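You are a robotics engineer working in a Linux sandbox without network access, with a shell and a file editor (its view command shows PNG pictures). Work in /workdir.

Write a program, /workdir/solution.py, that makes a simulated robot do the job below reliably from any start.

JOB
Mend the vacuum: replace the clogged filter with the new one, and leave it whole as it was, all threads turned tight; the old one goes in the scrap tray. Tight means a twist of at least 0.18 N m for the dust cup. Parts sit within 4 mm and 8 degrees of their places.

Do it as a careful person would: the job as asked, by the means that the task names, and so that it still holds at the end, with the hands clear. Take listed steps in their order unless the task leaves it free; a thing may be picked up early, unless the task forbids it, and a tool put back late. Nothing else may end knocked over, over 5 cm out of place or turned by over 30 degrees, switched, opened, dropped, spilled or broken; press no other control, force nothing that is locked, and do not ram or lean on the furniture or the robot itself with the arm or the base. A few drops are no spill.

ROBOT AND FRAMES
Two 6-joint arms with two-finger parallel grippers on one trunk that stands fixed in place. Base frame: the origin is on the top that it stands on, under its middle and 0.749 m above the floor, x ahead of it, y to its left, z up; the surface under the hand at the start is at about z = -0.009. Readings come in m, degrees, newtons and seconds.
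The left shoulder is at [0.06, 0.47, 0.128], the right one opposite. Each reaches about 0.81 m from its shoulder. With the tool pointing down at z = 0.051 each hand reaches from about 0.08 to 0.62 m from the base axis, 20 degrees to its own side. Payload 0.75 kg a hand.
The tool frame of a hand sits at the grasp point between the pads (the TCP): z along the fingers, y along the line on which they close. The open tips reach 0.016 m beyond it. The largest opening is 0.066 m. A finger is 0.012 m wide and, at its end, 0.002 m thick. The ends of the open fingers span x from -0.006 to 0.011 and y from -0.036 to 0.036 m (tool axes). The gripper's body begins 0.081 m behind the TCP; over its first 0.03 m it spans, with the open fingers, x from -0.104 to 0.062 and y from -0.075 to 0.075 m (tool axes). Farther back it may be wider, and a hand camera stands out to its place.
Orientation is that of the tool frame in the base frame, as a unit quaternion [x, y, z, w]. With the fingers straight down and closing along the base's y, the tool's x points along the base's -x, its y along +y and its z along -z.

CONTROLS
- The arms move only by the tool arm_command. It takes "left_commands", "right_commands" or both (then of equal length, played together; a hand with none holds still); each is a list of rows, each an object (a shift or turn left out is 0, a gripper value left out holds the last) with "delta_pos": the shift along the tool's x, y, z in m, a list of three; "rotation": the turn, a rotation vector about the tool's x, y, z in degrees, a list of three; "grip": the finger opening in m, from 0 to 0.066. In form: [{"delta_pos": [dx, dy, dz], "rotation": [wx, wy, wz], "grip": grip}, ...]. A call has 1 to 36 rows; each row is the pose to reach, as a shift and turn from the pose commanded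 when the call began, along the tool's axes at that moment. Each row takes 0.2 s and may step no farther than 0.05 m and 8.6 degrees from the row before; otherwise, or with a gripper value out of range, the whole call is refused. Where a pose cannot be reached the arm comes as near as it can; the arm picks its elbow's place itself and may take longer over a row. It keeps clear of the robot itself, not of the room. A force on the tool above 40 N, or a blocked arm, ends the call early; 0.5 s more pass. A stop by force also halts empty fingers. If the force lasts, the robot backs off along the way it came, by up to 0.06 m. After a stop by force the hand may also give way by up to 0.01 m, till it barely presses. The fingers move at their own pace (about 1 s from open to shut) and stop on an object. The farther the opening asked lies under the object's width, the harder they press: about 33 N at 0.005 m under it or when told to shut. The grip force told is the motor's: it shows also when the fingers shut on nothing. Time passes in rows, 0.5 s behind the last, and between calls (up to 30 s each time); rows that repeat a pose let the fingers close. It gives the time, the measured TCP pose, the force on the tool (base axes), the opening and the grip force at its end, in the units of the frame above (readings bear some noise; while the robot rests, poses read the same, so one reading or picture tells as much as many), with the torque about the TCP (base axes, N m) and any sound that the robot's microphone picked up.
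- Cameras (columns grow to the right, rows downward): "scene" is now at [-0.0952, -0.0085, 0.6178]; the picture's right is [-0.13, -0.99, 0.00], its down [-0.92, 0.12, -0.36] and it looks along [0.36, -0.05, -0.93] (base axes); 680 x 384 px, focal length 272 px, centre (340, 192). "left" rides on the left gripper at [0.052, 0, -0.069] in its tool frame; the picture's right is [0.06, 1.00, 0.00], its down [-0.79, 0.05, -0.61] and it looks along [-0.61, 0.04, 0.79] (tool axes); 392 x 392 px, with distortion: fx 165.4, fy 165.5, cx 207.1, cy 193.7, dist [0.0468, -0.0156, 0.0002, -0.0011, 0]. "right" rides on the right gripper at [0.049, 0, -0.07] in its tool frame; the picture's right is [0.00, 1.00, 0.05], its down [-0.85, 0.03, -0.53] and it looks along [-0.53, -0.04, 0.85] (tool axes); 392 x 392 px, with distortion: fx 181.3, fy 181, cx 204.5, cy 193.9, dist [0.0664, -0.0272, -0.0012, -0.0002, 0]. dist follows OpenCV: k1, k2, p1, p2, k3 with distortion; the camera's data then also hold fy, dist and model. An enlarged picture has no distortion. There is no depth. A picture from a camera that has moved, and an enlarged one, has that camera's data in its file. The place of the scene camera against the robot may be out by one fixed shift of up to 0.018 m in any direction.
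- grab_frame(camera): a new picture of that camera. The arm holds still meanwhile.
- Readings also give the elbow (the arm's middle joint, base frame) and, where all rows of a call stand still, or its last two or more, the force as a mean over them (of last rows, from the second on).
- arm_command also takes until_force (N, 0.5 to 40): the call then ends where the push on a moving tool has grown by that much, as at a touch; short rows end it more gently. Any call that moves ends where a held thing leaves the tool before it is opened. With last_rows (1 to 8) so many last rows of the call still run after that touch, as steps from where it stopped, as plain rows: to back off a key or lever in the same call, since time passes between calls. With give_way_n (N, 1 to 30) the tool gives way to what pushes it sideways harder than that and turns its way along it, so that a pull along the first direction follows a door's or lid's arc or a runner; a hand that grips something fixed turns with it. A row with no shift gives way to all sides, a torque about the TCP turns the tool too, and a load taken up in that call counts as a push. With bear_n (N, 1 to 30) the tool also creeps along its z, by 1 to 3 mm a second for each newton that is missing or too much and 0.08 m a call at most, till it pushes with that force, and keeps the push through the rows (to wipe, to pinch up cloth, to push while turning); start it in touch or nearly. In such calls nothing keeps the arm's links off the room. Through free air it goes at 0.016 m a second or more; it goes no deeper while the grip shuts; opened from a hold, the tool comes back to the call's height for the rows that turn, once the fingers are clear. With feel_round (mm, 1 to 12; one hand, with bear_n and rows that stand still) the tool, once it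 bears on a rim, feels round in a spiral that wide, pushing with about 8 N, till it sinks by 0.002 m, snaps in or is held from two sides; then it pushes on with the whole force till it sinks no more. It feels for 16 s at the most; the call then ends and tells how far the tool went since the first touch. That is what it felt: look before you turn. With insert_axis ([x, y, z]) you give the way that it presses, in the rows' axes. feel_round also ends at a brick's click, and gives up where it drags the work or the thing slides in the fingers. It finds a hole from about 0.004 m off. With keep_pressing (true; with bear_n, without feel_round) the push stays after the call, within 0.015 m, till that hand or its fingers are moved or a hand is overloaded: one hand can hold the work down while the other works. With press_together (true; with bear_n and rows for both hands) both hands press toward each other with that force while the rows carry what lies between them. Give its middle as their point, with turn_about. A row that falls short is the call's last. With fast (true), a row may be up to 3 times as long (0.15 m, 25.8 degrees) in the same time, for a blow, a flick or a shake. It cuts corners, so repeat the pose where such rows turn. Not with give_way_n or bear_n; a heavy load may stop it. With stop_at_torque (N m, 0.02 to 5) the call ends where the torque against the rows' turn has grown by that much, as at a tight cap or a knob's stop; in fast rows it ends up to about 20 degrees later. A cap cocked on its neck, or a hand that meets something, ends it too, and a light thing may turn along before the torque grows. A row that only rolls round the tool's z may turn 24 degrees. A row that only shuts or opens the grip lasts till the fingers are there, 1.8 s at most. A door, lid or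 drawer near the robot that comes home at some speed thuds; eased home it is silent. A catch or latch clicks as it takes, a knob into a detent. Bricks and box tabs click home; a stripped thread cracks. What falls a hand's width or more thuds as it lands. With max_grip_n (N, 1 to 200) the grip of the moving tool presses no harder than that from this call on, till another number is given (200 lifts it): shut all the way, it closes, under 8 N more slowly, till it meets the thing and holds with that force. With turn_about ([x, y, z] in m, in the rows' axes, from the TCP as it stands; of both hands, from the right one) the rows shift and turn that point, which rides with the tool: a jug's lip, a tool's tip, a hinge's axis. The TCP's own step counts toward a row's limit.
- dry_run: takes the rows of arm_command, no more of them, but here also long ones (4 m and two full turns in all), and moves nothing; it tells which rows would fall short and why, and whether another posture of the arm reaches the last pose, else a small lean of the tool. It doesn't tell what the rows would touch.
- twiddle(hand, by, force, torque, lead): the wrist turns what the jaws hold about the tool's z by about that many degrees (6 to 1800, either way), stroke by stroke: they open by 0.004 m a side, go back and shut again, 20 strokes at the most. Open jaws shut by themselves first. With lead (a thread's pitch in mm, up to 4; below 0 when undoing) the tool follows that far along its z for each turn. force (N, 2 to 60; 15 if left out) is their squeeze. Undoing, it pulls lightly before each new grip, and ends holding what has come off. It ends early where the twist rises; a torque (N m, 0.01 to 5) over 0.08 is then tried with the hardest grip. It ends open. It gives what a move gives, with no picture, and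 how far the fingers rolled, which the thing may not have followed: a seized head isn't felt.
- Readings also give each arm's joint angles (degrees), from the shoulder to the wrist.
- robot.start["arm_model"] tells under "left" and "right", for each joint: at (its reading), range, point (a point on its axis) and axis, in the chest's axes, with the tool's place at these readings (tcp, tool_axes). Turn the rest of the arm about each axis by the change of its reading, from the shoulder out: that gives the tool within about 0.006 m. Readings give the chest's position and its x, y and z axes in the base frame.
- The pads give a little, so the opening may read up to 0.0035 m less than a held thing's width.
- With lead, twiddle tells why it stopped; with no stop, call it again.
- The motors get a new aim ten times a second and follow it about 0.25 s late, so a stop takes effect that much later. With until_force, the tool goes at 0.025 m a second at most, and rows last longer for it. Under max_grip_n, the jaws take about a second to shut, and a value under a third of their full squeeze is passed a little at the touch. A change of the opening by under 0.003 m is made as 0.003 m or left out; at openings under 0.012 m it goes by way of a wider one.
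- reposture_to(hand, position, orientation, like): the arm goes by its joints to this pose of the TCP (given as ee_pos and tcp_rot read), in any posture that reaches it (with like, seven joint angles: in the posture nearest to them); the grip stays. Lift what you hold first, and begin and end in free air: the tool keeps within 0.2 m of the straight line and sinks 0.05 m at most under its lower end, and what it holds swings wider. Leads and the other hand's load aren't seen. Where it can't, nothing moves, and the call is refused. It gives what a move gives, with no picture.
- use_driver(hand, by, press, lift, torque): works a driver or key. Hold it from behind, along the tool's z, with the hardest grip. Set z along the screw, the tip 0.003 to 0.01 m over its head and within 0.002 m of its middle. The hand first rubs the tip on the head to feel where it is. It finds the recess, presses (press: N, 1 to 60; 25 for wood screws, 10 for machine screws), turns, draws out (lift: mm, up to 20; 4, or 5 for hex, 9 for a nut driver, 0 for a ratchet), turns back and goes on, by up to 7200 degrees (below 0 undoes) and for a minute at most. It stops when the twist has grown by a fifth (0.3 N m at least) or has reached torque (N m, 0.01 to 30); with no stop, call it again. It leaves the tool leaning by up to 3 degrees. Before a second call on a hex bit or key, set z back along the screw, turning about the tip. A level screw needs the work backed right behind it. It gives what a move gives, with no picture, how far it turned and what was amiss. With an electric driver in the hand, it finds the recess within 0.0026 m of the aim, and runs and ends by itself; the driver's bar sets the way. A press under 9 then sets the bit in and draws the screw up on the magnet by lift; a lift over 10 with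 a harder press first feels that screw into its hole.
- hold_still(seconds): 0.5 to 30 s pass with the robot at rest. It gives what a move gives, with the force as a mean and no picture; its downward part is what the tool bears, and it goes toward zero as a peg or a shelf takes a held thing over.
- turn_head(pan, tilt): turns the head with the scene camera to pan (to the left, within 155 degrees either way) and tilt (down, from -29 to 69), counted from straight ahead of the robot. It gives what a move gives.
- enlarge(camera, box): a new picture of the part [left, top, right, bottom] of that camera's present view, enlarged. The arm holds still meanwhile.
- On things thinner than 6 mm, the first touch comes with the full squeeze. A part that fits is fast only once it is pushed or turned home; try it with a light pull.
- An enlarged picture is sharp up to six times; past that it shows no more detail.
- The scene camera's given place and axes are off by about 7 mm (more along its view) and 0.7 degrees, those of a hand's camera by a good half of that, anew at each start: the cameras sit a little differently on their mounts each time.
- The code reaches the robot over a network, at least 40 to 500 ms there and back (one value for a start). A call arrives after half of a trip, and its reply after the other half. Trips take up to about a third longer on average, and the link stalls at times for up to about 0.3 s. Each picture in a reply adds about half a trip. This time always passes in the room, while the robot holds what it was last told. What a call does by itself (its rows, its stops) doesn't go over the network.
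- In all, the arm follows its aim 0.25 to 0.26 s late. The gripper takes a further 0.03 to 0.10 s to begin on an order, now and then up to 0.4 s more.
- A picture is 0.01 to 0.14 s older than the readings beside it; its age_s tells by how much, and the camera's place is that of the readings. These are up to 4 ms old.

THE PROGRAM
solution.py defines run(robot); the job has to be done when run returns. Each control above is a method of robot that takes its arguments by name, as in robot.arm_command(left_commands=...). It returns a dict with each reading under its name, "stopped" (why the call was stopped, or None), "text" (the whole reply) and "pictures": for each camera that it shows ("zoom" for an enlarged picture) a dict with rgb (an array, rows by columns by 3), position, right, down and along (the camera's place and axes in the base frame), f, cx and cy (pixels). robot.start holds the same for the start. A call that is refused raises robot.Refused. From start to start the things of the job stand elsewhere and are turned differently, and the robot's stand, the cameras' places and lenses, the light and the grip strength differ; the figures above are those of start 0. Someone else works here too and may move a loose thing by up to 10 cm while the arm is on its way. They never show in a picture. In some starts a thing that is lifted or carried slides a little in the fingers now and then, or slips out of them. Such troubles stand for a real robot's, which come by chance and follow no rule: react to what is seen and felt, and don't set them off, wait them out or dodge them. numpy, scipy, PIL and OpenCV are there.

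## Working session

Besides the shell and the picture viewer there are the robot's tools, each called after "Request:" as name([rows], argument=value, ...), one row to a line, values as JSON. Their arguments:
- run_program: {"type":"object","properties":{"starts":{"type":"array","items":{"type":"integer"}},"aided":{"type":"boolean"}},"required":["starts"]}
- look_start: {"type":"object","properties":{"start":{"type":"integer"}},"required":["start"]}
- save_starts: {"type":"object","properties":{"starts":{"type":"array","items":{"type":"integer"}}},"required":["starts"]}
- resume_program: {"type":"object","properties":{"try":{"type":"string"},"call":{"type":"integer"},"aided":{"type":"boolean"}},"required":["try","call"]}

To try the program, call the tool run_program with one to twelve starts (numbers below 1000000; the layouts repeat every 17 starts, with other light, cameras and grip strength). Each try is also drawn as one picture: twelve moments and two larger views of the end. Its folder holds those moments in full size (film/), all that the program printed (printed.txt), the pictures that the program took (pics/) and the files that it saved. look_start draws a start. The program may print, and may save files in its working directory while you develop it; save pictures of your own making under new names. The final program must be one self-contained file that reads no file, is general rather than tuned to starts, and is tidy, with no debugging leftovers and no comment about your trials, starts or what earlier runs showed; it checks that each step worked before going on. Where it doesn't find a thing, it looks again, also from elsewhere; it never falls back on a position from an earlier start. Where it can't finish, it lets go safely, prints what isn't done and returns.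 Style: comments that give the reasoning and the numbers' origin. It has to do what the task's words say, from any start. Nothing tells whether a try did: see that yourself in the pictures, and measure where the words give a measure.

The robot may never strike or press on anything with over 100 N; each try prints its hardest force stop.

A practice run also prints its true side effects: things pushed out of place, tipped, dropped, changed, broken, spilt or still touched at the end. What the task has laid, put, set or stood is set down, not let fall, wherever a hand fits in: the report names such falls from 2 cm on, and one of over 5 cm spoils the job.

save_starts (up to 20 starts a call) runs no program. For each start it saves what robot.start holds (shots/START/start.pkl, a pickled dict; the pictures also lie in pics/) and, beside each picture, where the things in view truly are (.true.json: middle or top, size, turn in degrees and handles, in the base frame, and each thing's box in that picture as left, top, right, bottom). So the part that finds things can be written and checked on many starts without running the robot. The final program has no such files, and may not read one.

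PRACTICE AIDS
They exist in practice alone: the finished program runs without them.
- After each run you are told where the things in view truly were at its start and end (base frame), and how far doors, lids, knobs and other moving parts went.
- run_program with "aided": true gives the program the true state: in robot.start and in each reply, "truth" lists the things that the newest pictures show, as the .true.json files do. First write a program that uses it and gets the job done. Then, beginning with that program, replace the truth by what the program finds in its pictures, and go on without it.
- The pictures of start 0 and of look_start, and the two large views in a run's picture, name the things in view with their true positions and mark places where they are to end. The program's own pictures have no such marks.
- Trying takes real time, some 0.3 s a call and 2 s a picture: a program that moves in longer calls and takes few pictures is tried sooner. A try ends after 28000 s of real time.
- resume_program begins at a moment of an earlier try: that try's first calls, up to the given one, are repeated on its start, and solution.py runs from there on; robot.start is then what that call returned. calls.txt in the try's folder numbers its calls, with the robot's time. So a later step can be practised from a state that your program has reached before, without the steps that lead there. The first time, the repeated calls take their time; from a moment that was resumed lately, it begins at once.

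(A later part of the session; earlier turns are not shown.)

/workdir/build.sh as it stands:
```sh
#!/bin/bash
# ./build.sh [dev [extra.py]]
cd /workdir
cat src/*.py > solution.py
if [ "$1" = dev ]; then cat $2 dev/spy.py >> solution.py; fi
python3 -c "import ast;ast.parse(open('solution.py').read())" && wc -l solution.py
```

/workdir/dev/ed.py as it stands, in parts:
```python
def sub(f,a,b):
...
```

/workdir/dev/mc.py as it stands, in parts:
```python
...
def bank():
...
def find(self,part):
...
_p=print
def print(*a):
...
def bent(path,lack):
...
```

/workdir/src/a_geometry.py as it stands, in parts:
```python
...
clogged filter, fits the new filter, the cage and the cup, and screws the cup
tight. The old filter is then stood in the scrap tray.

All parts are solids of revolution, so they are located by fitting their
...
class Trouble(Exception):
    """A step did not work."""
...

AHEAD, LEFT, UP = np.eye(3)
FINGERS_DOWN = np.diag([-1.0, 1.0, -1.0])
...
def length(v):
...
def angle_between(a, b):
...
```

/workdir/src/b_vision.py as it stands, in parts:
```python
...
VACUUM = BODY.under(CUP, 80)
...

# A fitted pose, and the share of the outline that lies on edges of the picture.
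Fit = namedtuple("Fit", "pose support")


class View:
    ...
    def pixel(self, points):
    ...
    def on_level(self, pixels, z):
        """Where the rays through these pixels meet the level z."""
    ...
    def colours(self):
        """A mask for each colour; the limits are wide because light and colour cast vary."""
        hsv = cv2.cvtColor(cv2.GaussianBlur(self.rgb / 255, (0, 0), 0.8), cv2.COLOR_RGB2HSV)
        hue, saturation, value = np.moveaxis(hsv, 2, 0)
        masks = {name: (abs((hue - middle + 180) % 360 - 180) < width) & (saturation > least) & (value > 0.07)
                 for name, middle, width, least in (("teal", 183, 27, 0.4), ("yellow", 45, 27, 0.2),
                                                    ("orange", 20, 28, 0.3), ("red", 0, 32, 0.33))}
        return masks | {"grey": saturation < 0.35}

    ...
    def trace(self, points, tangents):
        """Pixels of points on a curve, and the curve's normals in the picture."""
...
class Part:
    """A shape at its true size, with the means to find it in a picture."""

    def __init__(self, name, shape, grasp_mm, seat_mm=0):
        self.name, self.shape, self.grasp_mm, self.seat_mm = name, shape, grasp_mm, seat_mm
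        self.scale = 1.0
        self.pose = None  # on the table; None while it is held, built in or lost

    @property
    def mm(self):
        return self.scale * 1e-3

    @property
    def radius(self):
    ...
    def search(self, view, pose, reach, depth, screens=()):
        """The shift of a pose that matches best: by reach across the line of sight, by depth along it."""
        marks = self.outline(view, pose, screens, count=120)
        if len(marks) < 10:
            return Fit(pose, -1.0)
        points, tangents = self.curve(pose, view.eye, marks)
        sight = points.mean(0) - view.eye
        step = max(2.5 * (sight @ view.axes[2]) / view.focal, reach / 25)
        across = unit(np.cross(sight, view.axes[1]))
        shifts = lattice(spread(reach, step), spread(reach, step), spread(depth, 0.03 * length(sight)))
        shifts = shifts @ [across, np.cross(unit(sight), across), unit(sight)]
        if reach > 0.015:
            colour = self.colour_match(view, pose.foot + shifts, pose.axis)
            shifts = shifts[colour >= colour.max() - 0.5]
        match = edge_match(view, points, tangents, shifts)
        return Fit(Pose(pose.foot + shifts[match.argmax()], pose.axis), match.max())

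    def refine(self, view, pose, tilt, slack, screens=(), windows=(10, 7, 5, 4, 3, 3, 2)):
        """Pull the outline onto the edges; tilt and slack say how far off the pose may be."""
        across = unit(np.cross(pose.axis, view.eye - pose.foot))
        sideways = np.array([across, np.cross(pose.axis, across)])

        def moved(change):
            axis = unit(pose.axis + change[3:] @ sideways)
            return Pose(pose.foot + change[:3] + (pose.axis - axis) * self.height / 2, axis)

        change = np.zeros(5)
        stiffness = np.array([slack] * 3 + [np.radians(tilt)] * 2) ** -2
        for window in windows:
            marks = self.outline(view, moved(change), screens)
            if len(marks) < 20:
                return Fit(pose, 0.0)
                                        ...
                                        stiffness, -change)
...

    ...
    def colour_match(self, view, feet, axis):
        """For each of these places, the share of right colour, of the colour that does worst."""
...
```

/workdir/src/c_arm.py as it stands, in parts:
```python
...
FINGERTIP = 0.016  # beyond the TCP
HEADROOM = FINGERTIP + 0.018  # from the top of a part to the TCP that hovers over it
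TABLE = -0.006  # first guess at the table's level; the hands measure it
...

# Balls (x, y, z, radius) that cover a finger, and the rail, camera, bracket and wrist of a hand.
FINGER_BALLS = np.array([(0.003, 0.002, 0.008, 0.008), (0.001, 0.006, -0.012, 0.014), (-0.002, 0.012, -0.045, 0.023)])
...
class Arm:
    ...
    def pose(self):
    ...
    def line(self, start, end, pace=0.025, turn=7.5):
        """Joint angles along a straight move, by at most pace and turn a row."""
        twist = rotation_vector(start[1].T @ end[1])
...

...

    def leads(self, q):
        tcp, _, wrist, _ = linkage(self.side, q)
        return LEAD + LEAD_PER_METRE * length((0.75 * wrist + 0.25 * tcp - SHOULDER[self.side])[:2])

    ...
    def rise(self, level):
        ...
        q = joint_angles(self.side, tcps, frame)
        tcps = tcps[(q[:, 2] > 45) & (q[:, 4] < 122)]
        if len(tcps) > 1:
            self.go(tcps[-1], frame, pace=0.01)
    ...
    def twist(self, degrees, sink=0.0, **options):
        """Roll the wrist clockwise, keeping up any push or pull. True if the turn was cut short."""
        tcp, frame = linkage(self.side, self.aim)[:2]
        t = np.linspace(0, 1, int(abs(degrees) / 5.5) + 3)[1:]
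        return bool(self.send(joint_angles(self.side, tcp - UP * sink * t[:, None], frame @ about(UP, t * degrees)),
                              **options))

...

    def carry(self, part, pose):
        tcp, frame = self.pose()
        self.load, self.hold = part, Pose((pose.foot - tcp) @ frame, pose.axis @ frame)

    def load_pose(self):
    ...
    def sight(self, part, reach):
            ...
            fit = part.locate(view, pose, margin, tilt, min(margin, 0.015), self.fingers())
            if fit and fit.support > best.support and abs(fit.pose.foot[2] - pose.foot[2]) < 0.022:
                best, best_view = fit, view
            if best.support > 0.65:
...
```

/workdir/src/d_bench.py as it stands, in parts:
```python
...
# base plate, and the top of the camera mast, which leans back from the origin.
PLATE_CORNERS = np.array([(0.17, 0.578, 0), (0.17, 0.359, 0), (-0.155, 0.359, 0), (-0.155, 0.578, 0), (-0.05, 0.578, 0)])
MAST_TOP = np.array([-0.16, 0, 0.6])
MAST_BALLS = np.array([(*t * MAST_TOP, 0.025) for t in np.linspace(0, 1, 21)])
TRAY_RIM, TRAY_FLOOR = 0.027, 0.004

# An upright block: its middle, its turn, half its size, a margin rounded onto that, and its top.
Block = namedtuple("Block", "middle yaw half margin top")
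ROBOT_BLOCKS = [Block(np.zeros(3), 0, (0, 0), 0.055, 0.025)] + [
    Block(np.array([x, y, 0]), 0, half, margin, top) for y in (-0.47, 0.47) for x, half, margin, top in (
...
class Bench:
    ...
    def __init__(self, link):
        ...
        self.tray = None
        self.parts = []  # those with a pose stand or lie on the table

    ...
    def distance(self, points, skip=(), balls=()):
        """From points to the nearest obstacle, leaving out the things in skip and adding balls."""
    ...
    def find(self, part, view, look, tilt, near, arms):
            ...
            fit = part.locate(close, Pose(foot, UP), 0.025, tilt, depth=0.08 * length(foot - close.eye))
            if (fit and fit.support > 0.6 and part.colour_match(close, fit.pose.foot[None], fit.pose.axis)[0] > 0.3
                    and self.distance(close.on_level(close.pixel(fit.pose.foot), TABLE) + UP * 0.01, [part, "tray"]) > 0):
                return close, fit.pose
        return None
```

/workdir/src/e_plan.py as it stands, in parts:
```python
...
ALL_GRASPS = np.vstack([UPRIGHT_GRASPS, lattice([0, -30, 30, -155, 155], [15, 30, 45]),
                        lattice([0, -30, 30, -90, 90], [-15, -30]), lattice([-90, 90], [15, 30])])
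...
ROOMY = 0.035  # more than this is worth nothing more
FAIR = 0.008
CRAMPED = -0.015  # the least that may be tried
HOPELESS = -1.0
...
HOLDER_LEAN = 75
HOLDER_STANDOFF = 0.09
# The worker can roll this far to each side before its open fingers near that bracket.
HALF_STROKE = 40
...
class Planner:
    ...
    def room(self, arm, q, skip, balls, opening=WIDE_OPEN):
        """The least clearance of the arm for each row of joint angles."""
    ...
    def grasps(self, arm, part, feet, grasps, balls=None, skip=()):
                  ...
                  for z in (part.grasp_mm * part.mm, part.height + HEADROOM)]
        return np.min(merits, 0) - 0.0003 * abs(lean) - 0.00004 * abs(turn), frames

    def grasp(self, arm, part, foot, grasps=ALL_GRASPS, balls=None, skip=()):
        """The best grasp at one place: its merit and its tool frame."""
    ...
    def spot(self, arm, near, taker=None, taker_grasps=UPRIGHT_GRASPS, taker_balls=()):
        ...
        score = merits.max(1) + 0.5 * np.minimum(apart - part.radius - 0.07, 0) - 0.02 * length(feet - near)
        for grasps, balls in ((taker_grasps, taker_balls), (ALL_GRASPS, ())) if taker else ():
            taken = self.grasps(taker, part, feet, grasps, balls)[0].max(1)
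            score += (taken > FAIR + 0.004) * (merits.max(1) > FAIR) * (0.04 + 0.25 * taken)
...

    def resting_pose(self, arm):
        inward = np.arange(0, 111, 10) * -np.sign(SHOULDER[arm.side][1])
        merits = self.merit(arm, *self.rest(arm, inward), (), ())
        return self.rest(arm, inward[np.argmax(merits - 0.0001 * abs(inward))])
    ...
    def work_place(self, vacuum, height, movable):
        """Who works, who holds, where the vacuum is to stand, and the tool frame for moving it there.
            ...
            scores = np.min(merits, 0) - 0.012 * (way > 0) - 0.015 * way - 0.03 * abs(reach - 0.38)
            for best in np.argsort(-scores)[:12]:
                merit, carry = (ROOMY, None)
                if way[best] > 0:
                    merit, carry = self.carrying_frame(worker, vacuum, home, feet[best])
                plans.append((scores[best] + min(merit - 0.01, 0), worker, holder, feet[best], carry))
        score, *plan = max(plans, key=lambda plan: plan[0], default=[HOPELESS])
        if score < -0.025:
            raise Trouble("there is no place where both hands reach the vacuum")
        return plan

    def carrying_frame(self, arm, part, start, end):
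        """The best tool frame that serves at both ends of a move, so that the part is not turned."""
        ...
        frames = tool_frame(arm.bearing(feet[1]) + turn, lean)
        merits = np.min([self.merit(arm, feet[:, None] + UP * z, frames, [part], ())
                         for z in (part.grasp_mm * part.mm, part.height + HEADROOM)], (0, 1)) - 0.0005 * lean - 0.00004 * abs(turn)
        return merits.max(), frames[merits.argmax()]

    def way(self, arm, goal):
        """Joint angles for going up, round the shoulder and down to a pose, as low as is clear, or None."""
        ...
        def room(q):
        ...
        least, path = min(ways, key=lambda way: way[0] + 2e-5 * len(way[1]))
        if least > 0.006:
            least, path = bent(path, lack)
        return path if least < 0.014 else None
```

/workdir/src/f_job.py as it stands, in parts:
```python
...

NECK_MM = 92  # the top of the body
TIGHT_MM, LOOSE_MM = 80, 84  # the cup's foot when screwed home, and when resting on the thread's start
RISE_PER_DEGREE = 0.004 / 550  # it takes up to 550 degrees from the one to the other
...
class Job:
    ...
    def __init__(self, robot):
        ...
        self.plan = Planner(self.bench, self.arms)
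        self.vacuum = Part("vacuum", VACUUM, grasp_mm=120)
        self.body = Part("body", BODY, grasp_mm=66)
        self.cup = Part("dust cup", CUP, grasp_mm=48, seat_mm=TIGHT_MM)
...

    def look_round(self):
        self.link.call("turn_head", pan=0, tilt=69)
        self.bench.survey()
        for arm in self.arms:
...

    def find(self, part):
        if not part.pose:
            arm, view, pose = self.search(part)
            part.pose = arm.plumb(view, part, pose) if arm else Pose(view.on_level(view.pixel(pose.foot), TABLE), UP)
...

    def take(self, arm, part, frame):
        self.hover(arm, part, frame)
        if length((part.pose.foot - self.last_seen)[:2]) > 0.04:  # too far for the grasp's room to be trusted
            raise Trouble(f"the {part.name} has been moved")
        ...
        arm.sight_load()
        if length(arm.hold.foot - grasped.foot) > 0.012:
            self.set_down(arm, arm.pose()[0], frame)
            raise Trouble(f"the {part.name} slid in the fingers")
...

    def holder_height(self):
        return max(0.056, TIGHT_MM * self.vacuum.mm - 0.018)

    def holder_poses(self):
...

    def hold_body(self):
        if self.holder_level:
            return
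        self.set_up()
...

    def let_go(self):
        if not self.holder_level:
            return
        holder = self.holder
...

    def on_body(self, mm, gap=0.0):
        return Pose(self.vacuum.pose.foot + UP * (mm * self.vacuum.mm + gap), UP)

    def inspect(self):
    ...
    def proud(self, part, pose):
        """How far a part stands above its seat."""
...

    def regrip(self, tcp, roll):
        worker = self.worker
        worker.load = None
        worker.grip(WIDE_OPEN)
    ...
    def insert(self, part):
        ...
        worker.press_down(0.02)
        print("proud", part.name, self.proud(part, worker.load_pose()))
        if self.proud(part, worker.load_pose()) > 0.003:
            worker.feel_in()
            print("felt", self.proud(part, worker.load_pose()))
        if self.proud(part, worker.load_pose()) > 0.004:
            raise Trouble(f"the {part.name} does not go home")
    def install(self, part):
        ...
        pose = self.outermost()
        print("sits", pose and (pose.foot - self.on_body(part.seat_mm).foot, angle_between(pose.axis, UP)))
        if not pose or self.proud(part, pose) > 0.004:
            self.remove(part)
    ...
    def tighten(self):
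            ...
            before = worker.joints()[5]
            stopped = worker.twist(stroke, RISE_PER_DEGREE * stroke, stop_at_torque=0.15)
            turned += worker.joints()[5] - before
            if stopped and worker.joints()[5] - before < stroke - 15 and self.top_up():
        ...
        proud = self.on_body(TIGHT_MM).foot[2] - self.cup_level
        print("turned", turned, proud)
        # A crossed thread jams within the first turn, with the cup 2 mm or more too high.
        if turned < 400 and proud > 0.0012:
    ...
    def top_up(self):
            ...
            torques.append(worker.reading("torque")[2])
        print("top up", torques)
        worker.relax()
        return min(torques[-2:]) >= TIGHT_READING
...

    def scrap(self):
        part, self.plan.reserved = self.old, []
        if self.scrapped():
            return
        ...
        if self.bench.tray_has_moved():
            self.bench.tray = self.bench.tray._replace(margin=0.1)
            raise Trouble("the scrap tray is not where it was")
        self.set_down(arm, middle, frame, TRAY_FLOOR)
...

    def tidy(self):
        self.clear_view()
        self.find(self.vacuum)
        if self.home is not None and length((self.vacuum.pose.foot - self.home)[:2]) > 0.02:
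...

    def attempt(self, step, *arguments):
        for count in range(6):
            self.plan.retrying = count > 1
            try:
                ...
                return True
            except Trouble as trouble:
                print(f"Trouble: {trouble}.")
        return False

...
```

View /tmp/a.png

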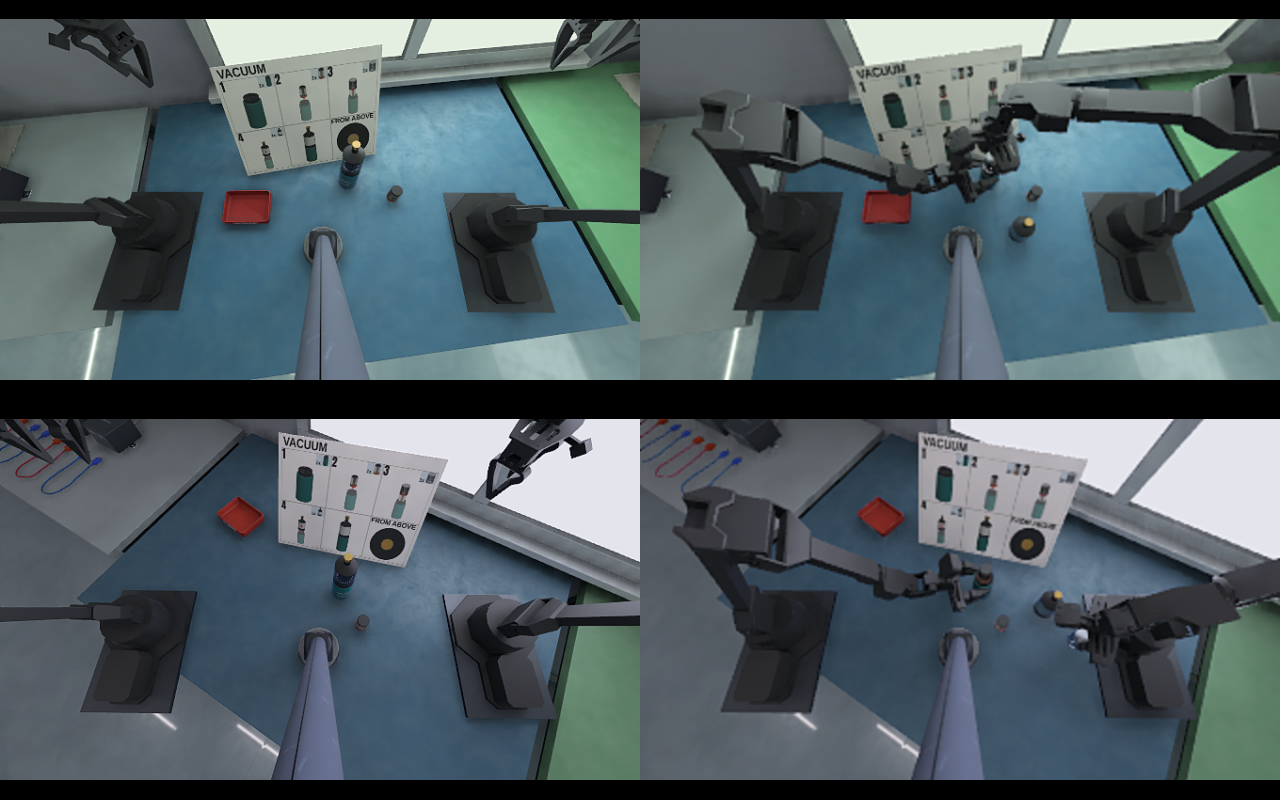

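```bash
cd /workdir; rm -rf /tmp/src026; cp -r src /tmp/src026; rm -f /tmp/bank.pkl; head -20 dev/tools.py
cat > /tmp/wp.py <<'E'
__name__='m'
exec(open('/workdir/dev/mc.py').read())
B=bank()
for l in sorted(B):
    j=pickle.loads(B[l]); j.vacuum.grasp_mm=120; j.plan.dice=np.random.default_rng(0)
    w,h,f,fr=j.plan.work_place(j.vacuum,j.holder_height(),True)
    _p(l,l%17,w.side,f[:2].round(3),fr is not None, [round(j.plan.grasp(a,j.new,j.new.pose.foot,balls=(),skip=[j.vacuum])[0],3) for a in (w,h)])
E
python3 /tmp/wp.py > /tmp/wp0.txt; sort -k2,2n /tmp/wp0.txt
```

```text
import glob,pickle,json,time
exec(''.join(open(f).read() for f in sorted(glob.glob('/workdir/src/*.py'))))
np.set_printoptions(precision=4,suppress=True,linewidth=200,legacy='1.25')
def canvas(v,z=1):
    return cv2.resize((255*(v.rgb/255.)**0.7).astype(np.uint8),None,fx=z,fy=z,interpolation=cv2.INTER_CUBIC)
def dots(im,v,P,z=1,col=(0,255,0)):
    for p in (v.pixel(P)+.5)*z-.5:
        if abs(p).max()<5000: cv2.circle(im,(int(round(p[0])),int(round(p[1]))),0 if z<1.5 else 1,col,-1)
def draw(v,items,z=1,text=''):
    im=canvas(v,z)
    for (part,pose,scr),col in zip(items,((0,255,0),(255,0,0),(255,255,0),(255,0,255))*9):
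        m=part.outline(v,pose,scr)
        if len(m): dots(im,v,part.curve(pose,v.eye,m)[0],z,col)
    for i,t in enumerate(text.split('\n')): cv2.putText(im,t,(3,14+15*i),0,.45,(255,255,0))
    return im
def sheet(ims,cols,path='/tmp/a.png'):
    H=max(i.shape[0] for i in ims); W=max(i.shape[1] for i in ims)
    ims=[np.pad(i,((0,H-i.shape[0]),(0,W-i.shape[1]),(0,0))) for i in ims]; ims+=[ims[0]*0]*(-len(ims)%cols)
    cv2.imwrite(path,np.vstack([np.hstack(ims[i:i+cols]) for i in range(0,len(ims),cols)])[...,::-1])
def layout(s): return {t['name']:t for f in glob.glob('/workdir/shots/%d/pics/*.true.json'%(s%17)) for t in json.load(open(f))['things']}Traceback (most recent call last):
  File "/tmp/wp.py", line 7, in <module>
    _p(l,l%17,w.side,f[:2].round(3),fr is not None, [round(j.plan.grasp(a,j.new,j.new.pose.foot,balls=(),skip=[j.vacuum])[0],3) for a in (w,h)])
                                                           ~~~~~~~~~~~~^^^^^^^^^^^^^^^^^^^^^^^^^^^^^^^^^^^^^^^^^^^^^^^^^^
  File "<string>", line 1109, in grasp
  File "<string>", line 1113, in choose
AttributeError: 'Planner' object has no attribute 'retrying'
```

```bash
cd /workdir; sed -i 's/j.vacuum.grasp_mm=120;/j.vacuum.grasp_mm=120; j.plan.retrying=False;/' /tmp/wp.py; python3 /tmp/wp.py > /tmp/wp0.txt; sort -k2,2n /tmp/wp0.txt
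```

```text
17 0 left [0.165 0.105] True [0.035, 0.021]
51 0 left [0.165 0.105] True [0.035, 0.022]
68 0 left [0.165 0.105] True [0.035, 0.022]
85 0 left [0.165 0.105] True [0.035, 0.022]
1 1 right [ 0.208 -0.078] False [0.035, 0.012]
18 1 right [ 0.208 -0.076] False [0.035, 0.012]
35 1 right [ 0.18  -0.105] True [0.035, 0.013]
52 1 right [ 0.208 -0.077] False [0.035, 0.012]
19 2 right [ 0.177 -0.063] False [0.035, 0.022]
2 2 right [ 0.177 -0.063] False [0.035, 0.021]
36 2 right [ 0.177 -0.063] False [0.035, 0.021]
53 2 right [ 0.178 -0.063] False [0.035, 0.022]
70 2 right [ 0.177 -0.063] False [0.035, 0.021]
20 3 right [ 0.318 -0.107] False [0.035, -1.0]
37 3 right [ 0.318 -0.107] False [0.034, -1.0]
71 3 right [ 0.318 -0.107] False [0.034, -1.0]
21 4 right [ 0.235 -0.113] False [0.023, 0.029]
38 4 right [ 0.235 -0.113] False [0.026, 0.029]
55 4 right [ 0.236 -0.112] False [0.023, 0.029]
72 4 right [ 0.237 -0.113] False [0.026, 0.029]
39 5 right [ 0.367 -0.14 ] False [0.035, -1.0]
5 5 right [ 0.366 -0.14 ] False [0.035, -1.0]
73 5 right [ 0.367 -0.141] False [0.035, -1.0]
23 6 right [ 0.218 -0.201] False [0.031, 0.025]
40 6 right [ 0.218 -0.201] False [0.031, 0.025]
6 6 right [ 0.219 -0.201] False [0.031, 0.025]
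74 6 right [ 0.218 -0.201] False [0.031, 0.025]
24 7 right [ 0.15  -0.105] True [0.033, -1.0]
41 7 right [ 0.165 -0.105] True [0.029, -1.0]
58 7 right [ 0.15  -0.105] True [0.034, -1.0]
75 7 right [ 0.165 -0.105] True [0.03, -1.0]
25 8 right [ 0.165 -0.225] True [0.027, 0.035]
42 8 right [ 0.15  -0.225] True [0.028, 0.035]
59 8 right [ 0.15  -0.225] True [0.027, 0.035]
76 8 right [ 0.15  -0.225] True [0.028, 0.035]
8 8 right [ 0.15  -0.225] True [0.027, 0.035]
26 9 right [ 0.21 -0.12] True [0.01, -1.0]
43 9 right [ 0.21 -0.12] True [0.009, -1.0]
77 9 right [ 0.21 -0.12] True [0.009, -1.0]
9 9 right [ 0.21 -0.12] True [0.01, -1.0]
10 10 right [ 0.315 -0.195] True [0.033, -1.0]
44 10 right [ 0.315 -0.195] True [0.033, -1.0]
78 10 right [ 0.315 -0.195] True [0.031, -1.0]
11 11 right [ 0.195 -0.195] True [0.035, 0.023]
28 11 right [ 0.195 -0.195] True [0.035, 0.023]
62 11 right [ 0.195 -0.195] True [0.035, 0.022]
12 12 right [ 0.18  -0.105] True [0.035, 0.021]
46 12 right [ 0.18  -0.105] True [0.035, 0.021]
63 12 right [ 0.18  -0.105] True [0.035, 0.021]
13 13 right [ 0.3  -0.18] True [0.035, -1.0]
30 13 right [ 0.3  -0.18] True [0.035, -1.0]
47 13 right [ 0.315 -0.195] True [0.035, -1.0]
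81 13 right [ 0.3  -0.18] True [0.035, -1.0]
14 14 right [ 0.165 -0.105] True [0.035, -1.0]
31 14 right [ 0.165 -0.105] True [0.035, -1.0]
48 14 right [ 0.165 -0.105] True [0.035, -1.0]
82 14 right [ 0.165 -0.105] True [0.035, -1.0]
15 15 right [ 0.39  -0.165] True [0.035, -1.0]
49 15 right [ 0.39  -0.165] True [0.035, -1.0]
66 15 right [ 0.39  -0.165] True [0.035, -1.0]
16 16 right [ 0.24  -0.135] True [0.035, 0.006]
33 16 right [ 0.24  -0.135] True [0.035, 0.005]
67 16 right [ 0.24  -0.135] True [0.035, 0.005]
```

```bash
cd /workdir; awk 'length>120{print FILENAME":"FNR": "length}' src/*.py; cat dev/ed.py; python3 - <<'E'
import re,glob,collections,numpy as np
Q=collections.defaultdict(list)
for f in glob.glob('/workdir/runs/02[3-6]_start*/trace.txt'):
    last=''
    for l in open(f):
        if l[0].isdigit(): last=l.split()[2].split('>')
        m=re.match(r'\s+fit ([a-z ]+): (q([\d.]+)|NONE)',l)
        if m: Q[(m[1],last[-2] if last[-1]=='look' else last[-1])].append(float(m[3] or 0))
for k,v in sorted(Q.items()): print(k,len(v),np.percentile(v,[0,1,5,50,95]).round(2))
E
python3 - <<'E'
import ast,re,glob
src=''.join(open(f).read() for f in sorted(glob.glob('/workdir/src/*.py')))
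t=ast.parse(src)
names=[n.name for n in ast.walk(t) if isinstance(n,(ast.FunctionDef,ast.ClassDef))]+[x.id for n in t.body if isinstance(n,ast.Assign) for tt in n.targets for x in ast.walk(tt) if isinstance(x,ast.Name)]
print('unused',[n for n in set(names) if len(re.findall(r'\b'+n+r'\b',src))<2])
for f in ast.walk(t):
    if isinstance(f,ast.FunctionDef):
        st={x.id for x in ast.walk(f) if isinstance(x,ast.Name) and isinstance(x.ctx,ast.Store)}|{a.arg for a in f.args.args}
        ld={x.id for x in ast.walk(f) if isinstance(x,ast.Name) and isinstance(x.ctx,ast.Load)}
        u=st-ld-{'_','self'}
        if u: print(f.name,u)
E
```

```text
src/d_bench.py:5: 121
src/d_bench.py:190: 122
src/e_plan.py:181: 131
def sub(f,a,b):
    f='/workdir/'+f; s=open(f).read(); assert s.count(a)==1,(f,a,s.count(a)); open(f,'w').write(s.replace(a,b))
def block(f,a,b,new):
    """replace from the start of a up to the start of b (None: the end)"""
    f='/workdir/'+f; s=open(f).read(); assert s.count(a)==1,(f,a,s.count(a)); i=s.index(a); j=len(s) if b is None else s.index(b,i+1); open(f,'w').write(s[:i]+new+s[j:])
('cage', 'clasp') 94 [0.62 0.63 0.64 0.75 0.82]
('cage', 'outermost') 94 [0.85 0.86 0.87 0.94 1.  ]
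('cage', 'sight') 97 [0.56 0.65 0.73 0.84 0.94]
('cage', 'sight_load') 328 [0.4  0.48 0.63 0.76 0.87]
('clogged filter', 'clasp') 136 [0.73 0.74 0.78 0.84 0.91]
('clogged filter', 'enlarged') 1 [0.8 0.8 0.8 0.8 0.8]
('clogged filter', 'outermost') 47 [0.75 0.76 0.78 0.82 0.86]
('clogged filter', 'sight') 283 [0.   0.66 0.76 0.86 0.92]
('clogged filter', 'sight_load') 285 [0.21 0.22 0.7  0.83 0.88]
('dust cup', 'clasp') 286 [0.61 0.65 0.67 0.76 0.83]
('dust cup', 'outermost') 188 [0.62 0.65 0.68 0.72 0.8 ]
('dust cup', 'sight') 99 [0.65 0.68 0.69 0.78 0.84]
('dust cup', 'sight_load') 394 [0.   0.17 0.34 0.77 0.86]
('new filter', 'clasp') 65 [0.77 0.78 0.81 0.9  0.94]
('new filter', 'enlarged') 115 [0.   0.   0.   0.   0.93]
('new filter', 'find') 28 [0.   0.   0.   0.   0.93]
('new filter', 'outermost') 47 [0.78 0.78 0.8  0.85 0.88]
('new filter', 'sight') 142 [0.   0.   0.   0.86 0.92]
('new filter', 'sight_load') 225 [0.26 0.73 0.78 0.85 0.94]
('vacuum', 'clasp') 136 [0.73 0.77 0.79 0.83 0.88]
('vacuum', 'enlarged') 94 [0.76 0.77 0.81 0.84 0.87]
('vacuum', 'sight') 1000 [0.   0.71 0.73 0.82 0.89]
('vacuum', 'sight_load') 581 [0.   0.15 0.71 0.83 0.9 ]
unused ['AHEAD']
```

```bash
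cd /workdir; cat > /tmp/e.py <<'E'
exec(open('/workdir/dev/ed.py').read())
A,B,C,D,P,J=('src/%s.py'%n for n in 'a_geometry b_vision c_arm d_bench e_plan f_job'.split())

sub(A,'AHEAD, LEFT, UP = np.eye(3)','LEFT, UP = np.eye(3)[1:]')
sub(A,'''tight. The old filter is then stood in the scrap tray.
''','''tight. The old filter is then stood in the scrap tray. A vacuum that had to be
moved so that both hands reach it is put back where it stood.
''')

sub(B,'''# A fitted pose, and the share of the outline that lies on edges of the picture.
''','''# A fitted pose, and the share of the outline that lies on edges of the picture.
# Shadows and dull edges leave a right fit with a support of about 0.6 to 0.9. So the limits
# for believing a fit lie between 0.45 and 0.7: the less is known beforehand, the higher.
''')
sub(B,'''        """A mask for each colour; the limits are wide because light and colour cast vary."""''',
'''        """A mask for each colour, by hue and saturation. The limits are wide because light and colour cast vary."""''')
sub(B,'''    """A shape at its true size, with the means to find it in a picture."""
''','''    """A shape at its true size, with the means to find it in a picture.

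    grasp_mm: how far above its foot it is gripped.  seat_mm: how far above the body's foot its own sits.
    """
''')
sub(B,'''        if reach > 0.015:
''','''        if reach > 0.015:  # so wide a search may meet other round things
''')
sub(B,'''        """Pull the outline onto the edges; tilt and slack say how far off the pose may be."""''',
'''        """Pull the outline onto edges within ever narrower windows (pixels). The pose may be off by tilt and slack."""''')

sub(C,'''HEADROOM = FINGERTIP + 0.018  # from the top of a part to the TCP that hovers over it''',
'''HEADROOM = FINGERTIP + 0.018  # from a part's top to the TCP that hovers over it; the arm may sag by 0.01''')
sub(C,'''# Balls (x, y, z, radius) that cover a finger, and the rail, camera, bracket and wrist of a hand.''',
'''# Balls (x, y, z, radius) that cover a finger, and the rail, camera, bracket and wrist of a hand, by its given sizes.''')
sub(C,'''        """Joint angles along a straight move, by at most pace and turn a row."""''',
'''        """Joint angles along a straight move, by at most pace and turn a row (the robot allows 0.05 and 8.6)."""''')
sub(C,'''    def leads(self, q):
''','''    def leads(self, q):
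        """The leads in this posture. The weight that the shoulder bears acts near the wrist."""
''')
sub(C,'''        tcps = tcps[(q[:, 2] > 45) & (q[:, 4] < 122)]
''','''        tcps = tcps[(q[:, 2] > 45) & (q[:, 4] < 122)]  # short of a stretched elbow and of the wrist's stop
''')
sub(C,'''        """Roll the wrist clockwise, keeping up any push or pull. True if the turn was cut short."""
''','''        """Roll the wrist clockwise, keeping up any push or pull. True if the turn was cut short.

        A stop acts 0.25 s late, so the rows are short: at 5.5 degrees each, the hand overshoots by 7.
        """
''')
sub(C,'''    def carry(self, part, pose):
''','''    def carry(self, part, pose):
        """Note that the fingers hold a part that has this pose now."""
''')
sub(C,'''            if fit and fit.support > best.support and abs(fit.pose.foot[2] - pose.foot[2]) < 0.022:
''','''            # A like thing of another size fits too, but at a distance that does not put it on the table.
            if fit and fit.support > best.support and abs(fit.pose.foot[2] - pose.foot[2]) < 0.022:
''')

sub(D,'''PLATE_CORNERS = np.array([(0.17, 0.578, 0), (0.17, 0.359, 0), (-0.155, 0.359, 0), (-0.155, 0.578, 0), (-0.05, 0.578, 0)])''',
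'''PLATE_CORNERS = np.array([(0.17, 0.578, 0), (0.17, 0.359, 0), (-0.155, 0.359, 0), (-0.155, 0.578, 0),
                          (-0.05, 0.578, 0)])''')
sub(D,'''TRAY_RIM, TRAY_FLOOR = 0.027, 0.004
''','''TRAY_RIM, TRAY_FLOOR = 0.027, 0.004  # the scrap tray's nominal heights over the table
''')
sub(D,'''ROBOT_BLOCKS = [''','''# The foot of the mast, and for each arm its plate, flange, motor housing and the two steps of its column.
ROBOT_BLOCKS = [''')
sub(D,'those with a pose stand or lie on the table','those with a pose stand on the table')
sub(D,'''            if (fit and fit.support > 0.6 and part.colour_match(close, fit.pose.foot[None], fit.pose.axis)[0] > 0.3
                    and self.distance(close.on_level(close.pixel(fit.pose.foot), TABLE) + UP * 0.01, [part, "tray"]) > 0):
                return close, fit.pose
''','''            if fit and fit.support > 0.6 and part.colour_match(close, fit.pose.foot[None], fit.pose.axis)[0] > 0.3:
                place = close.on_level(close.pixel(fit.pose.foot), TABLE)
                if self.distance(place + UP * 0.01, [part, "tray"]) > 0:  # else it is another part, known already
                    return close, fit.pose
''')

sub(P,'''HOLDER_STANDOFF = 0.09
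''','''HOLDER_STANDOFF = 0.09  # drawn back so far, its fingertips are 45 mm clear of the body
''')
sub(P,'''FAIR = 0.008
''','''FAIR = 0.008  # enough not to look for anything better
''')
sub(P,'''        return np.min(merits, 0) - 0.0003 * abs(lean) - 0.00004 * abs(turn), frames
''','''        # Small tolls favour a plain grasp where there is room for it.
        return np.min(merits, 0) - 0.0003 * abs(lean) - 0.00004 * abs(turn), frames
''')
sub(P,'''        for grasps, balls in ((taker_grasps, taker_balls), (ALL_GRASPS, ())) if taker else ():
''','''        # The taker's reach outweighs any clearance, and counts twice if it can take the part the way it wants to.
        for grasps, balls in ((taker_grasps, taker_balls), (ALL_GRASPS, ())) if taker else ():
''')
sub(P,'''    def resting_pose(self, arm):
''','''    def resting_pose(self, arm):
        """The rest that has room and is turned least toward the other arm."""
''')
sub(P,'''            for best in np.argsort(-scores)[:12]:
                merit, carry = (ROOMY, None)
                if way[best] > 0:
                    merit, carry = self.carrying_frame(worker, vacuum, home, feet[best])
                plans.append((scores[best] + min(merit - 0.01, 0), worker, holder, feet[best], carry))
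        score, *plan = max(plans, key=lambda plan: plan[0], default=[HOPELESS])
        if score < -0.025:
            raise Trouble("there is no place where both hands reach the vacuum")
        return plan
''','''            # A part out of the worker's reach has to be handed over, for which there may be no room.
            toll = ROOMY * any(self.grasp(worker, part, part.pose.foot, balls=(), skip=skip)[0] < CRAMPED
                               for part in self.bench.parts if part.pose and part is not vacuum)
            for best in np.argsort(-scores)[:12]:
                merit, carry = self.carrying_frame(worker, vacuum, home, feet[best]) if way[best] else (ROOMY, None)
                score = scores[best] + min(merit - 0.01, 0)
                if score > CRAMPED - 0.01:
                    plans.append((score - toll, worker, holder, feet[best], carry))
        if not plans:
            raise Trouble("there is no place where both hands reach the vacuum")
        return max(plans, key=lambda plan: plan[0])[1:]
''')
sub(P,'''        merits = np.min([self.merit(arm, feet[:, None] + UP * z, frames, [part], ())
                         for z in (part.grasp_mm * part.mm, part.height + HEADROOM)], (0, 1)) - 0.0005 * lean - 0.00004 * abs(turn)
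''','''        merits = [self.merit(arm, feet[:, None] + UP * z, frames, [part], ())
                  for z in (part.grasp_mm * part.mm, part.height + HEADROOM)]
        merits = np.min(merits, (0, 1)) - 0.0005 * lean - 0.00004 * abs(turn)
''')
sub(P,'''        if least > 0.006:
            least, path = bent(path, lack)
        return path if least < 0.014 else None
''','''        if least > 0.006:
            least, path = bent(path, lack)
        return path if least < 0.014 else None  # a lack no greater than the balls stand proud
''')

sub(J,'''        print("proud", part.name, self.proud(part, worker.load_pose()))
''','''        # A part that is caught on a rim stands 5 mm or more too high. The job allows 4 mm.
''')
sub(J,'''            print("felt", self.proud(part, worker.load_pose()))
''','')
sub(J,'''        print("sits", pose and (pose.foot - self.on_body(part.seat_mm).foot, angle_between(pose.axis, UP)))
''','')
sub(J,'''        print("turned", turned, proud)
''','')
sub(J,'''        print("top up", torques)
''','')
sub(J,'''NECK_MM = 92  # the top of the body
''','''# Heights over the body's foot at nominal size, from the same fits as the shapes.
NECK_MM = 92  # the top of the body
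''')
sub(J,'''        self.vacuum = Part("vacuum", VACUUM, grasp_mm=120)
''','''        # Each part is gripped high on its straight wall, so that it hangs steady and the tips clear the body.
        self.vacuum = Part("vacuum", VACUUM, grasp_mm=120)
''')
sub(J,'''    def look_round(self):
''','''    def look_round(self):
        """Calibrate the cameras, map the bench, and find the tray, the vacuum and the new filter."""
''')
sub(J,'''    def find(self, part):
''','''    def find(self, part):
        """Make sure that a part's place on the table is known."""
''')
sub(J,'''    def take(self, arm, part, frame):
''','''    def take(self, arm, part, frame):
        """Pick a part up from the table and see that it came along."""
''')
sub(J,'''        if length(arm.hold.foot - grasped.foot) > 0.012:
''','''        if length(arm.hold.foot - grasped.foot) > 0.012:  # only the fingertips would be left on its wall
''')
sub(J,'''    def holder_height(self):
''','''    def holder_height(self):
        """Where the holder grips: with its fingers under the cup's rim, and its camera clear of the table."""
''')
sub(J,'''    def hold_body(self):
''','''    def hold_body(self):
        """Bring the holder in from the side in three stages, each aimed by its camera, and grip the body."""
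''')
sub(J,'''    def let_go(self):
''','''    def let_go(self):
        """Open the holder, if it is at the body, and draw it back the way it came."""
''')
sub(J,'''    def on_body(self, mm, gap=0.0):
''','''    def on_body(self, mm, gap=0.0):
        """The upright pose on the body's axis at a nominal height, with a gap added."""
''')
sub(J,'''    def regrip(self, tcp, roll):
''','''    def regrip(self, tcp, roll):
        """Let go of the cup, roll the hand back and grip again for the next stroke."""
''')
sub(J,'''            stopped = worker.twist(stroke, RISE_PER_DEGREE * stroke, stop_at_torque=0.15)
''','''            # The free thread takes about 0.03 N m. The stop is set short of tight, because it acts late.
            stopped = worker.twist(stroke, RISE_PER_DEGREE * stroke, stop_at_torque=0.15)
''')
sub(J,'''    def scrap(self):
''','''    def scrap(self):
        """Stand the old filter in the middle of the tray."""
''')
sub(J,'''            self.bench.tray = self.bench.tray._replace(margin=0.1)
''','''            self.bench.tray = self.bench.tray._replace(margin=0.1)  # it may be anywhere within 10 cm now
''')
sub(J,'''    def tidy(self):
''','''    def tidy(self):
        """Draw the hands back, and carry the vacuum home if it was moved."""
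''')
sub(J,'''    def attempt(self, step, *arguments):
''','''    def attempt(self, step, *arguments):
        """Try a step several times, freeing the hands between the tries. True if it worked."""
''')
sub(J,'''            except Trouble as trouble:
                print(f"Trouble: {trouble}.")
''','''            except Exception as trouble:  # whatever went wrong, the hands must not be left holding things
                print(f"Trouble: {trouble}.")
''')
E
python3 /tmp/e.py && awk 'length>120{print FILENAME":"FNR": "length}' src/*.py; python3 /tmp/wp.py > /tmp/wp1.txt; diff /tmp/wp0.txt /tmp/wp1.txt && echo same; (timeout 150 python3 dev/mc.py 8 1 52 lie;  timeout 150 python3 dev/mc.py 15 1 52 lie;  timeout 150 python3 dev/mc.py 26 1 36 lie) 2>&1 | cut -c1-300
```

```text
same
1 done
52 15 tray [0.1  0.18] vac [0.16 0.05] new [ 0.22 -0.17] 12s room 0.028 put>bring>travel ['Trouble: the new filter is out of reach. @get_ready>stage', 'Not done: get the work place ready; take the dust cup off; take the ca']
1 done
1 done
```

```bash
cd /workdir; python3 - <<'E'
exec(open('/workdir/dev/ed.py').read())
sub('src/f_job.py','A part that is caught on a rim stands 5 mm or more too high. The job allows 4 mm.','A part that has caught on a rim stands several millimetres too high; the job allows 4.')
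E
./build.sh; grep -n "print(\|open(\|truth\|pickle" solution.py; grep -n -i "trial\|start \|earlier\| run" solution.py | head -20; ls runs | sed 's/.*start//' | sort -n | uniq | tail -3
```

```text
1848 solution.py
1831:                print(f"Trouble: {trouble}.")
1844:            print("Not done: " + "; ".join(step[0] for step in steps) + ".")
141:# Fitted to hand camera pictures from many sides. One scale factor for all of them is found at run time.
285:    """For each shift of a curve, how well it runs along the picture's edges (-1..1)."""
1266:            needed = np.minimum(at_start + 0.15 * length(tcps - start[0]), at_goal + 0.15 * length(tcps - goal[0]))
1834:    def run(self):
1847:def run(robot):
81
82
85
```

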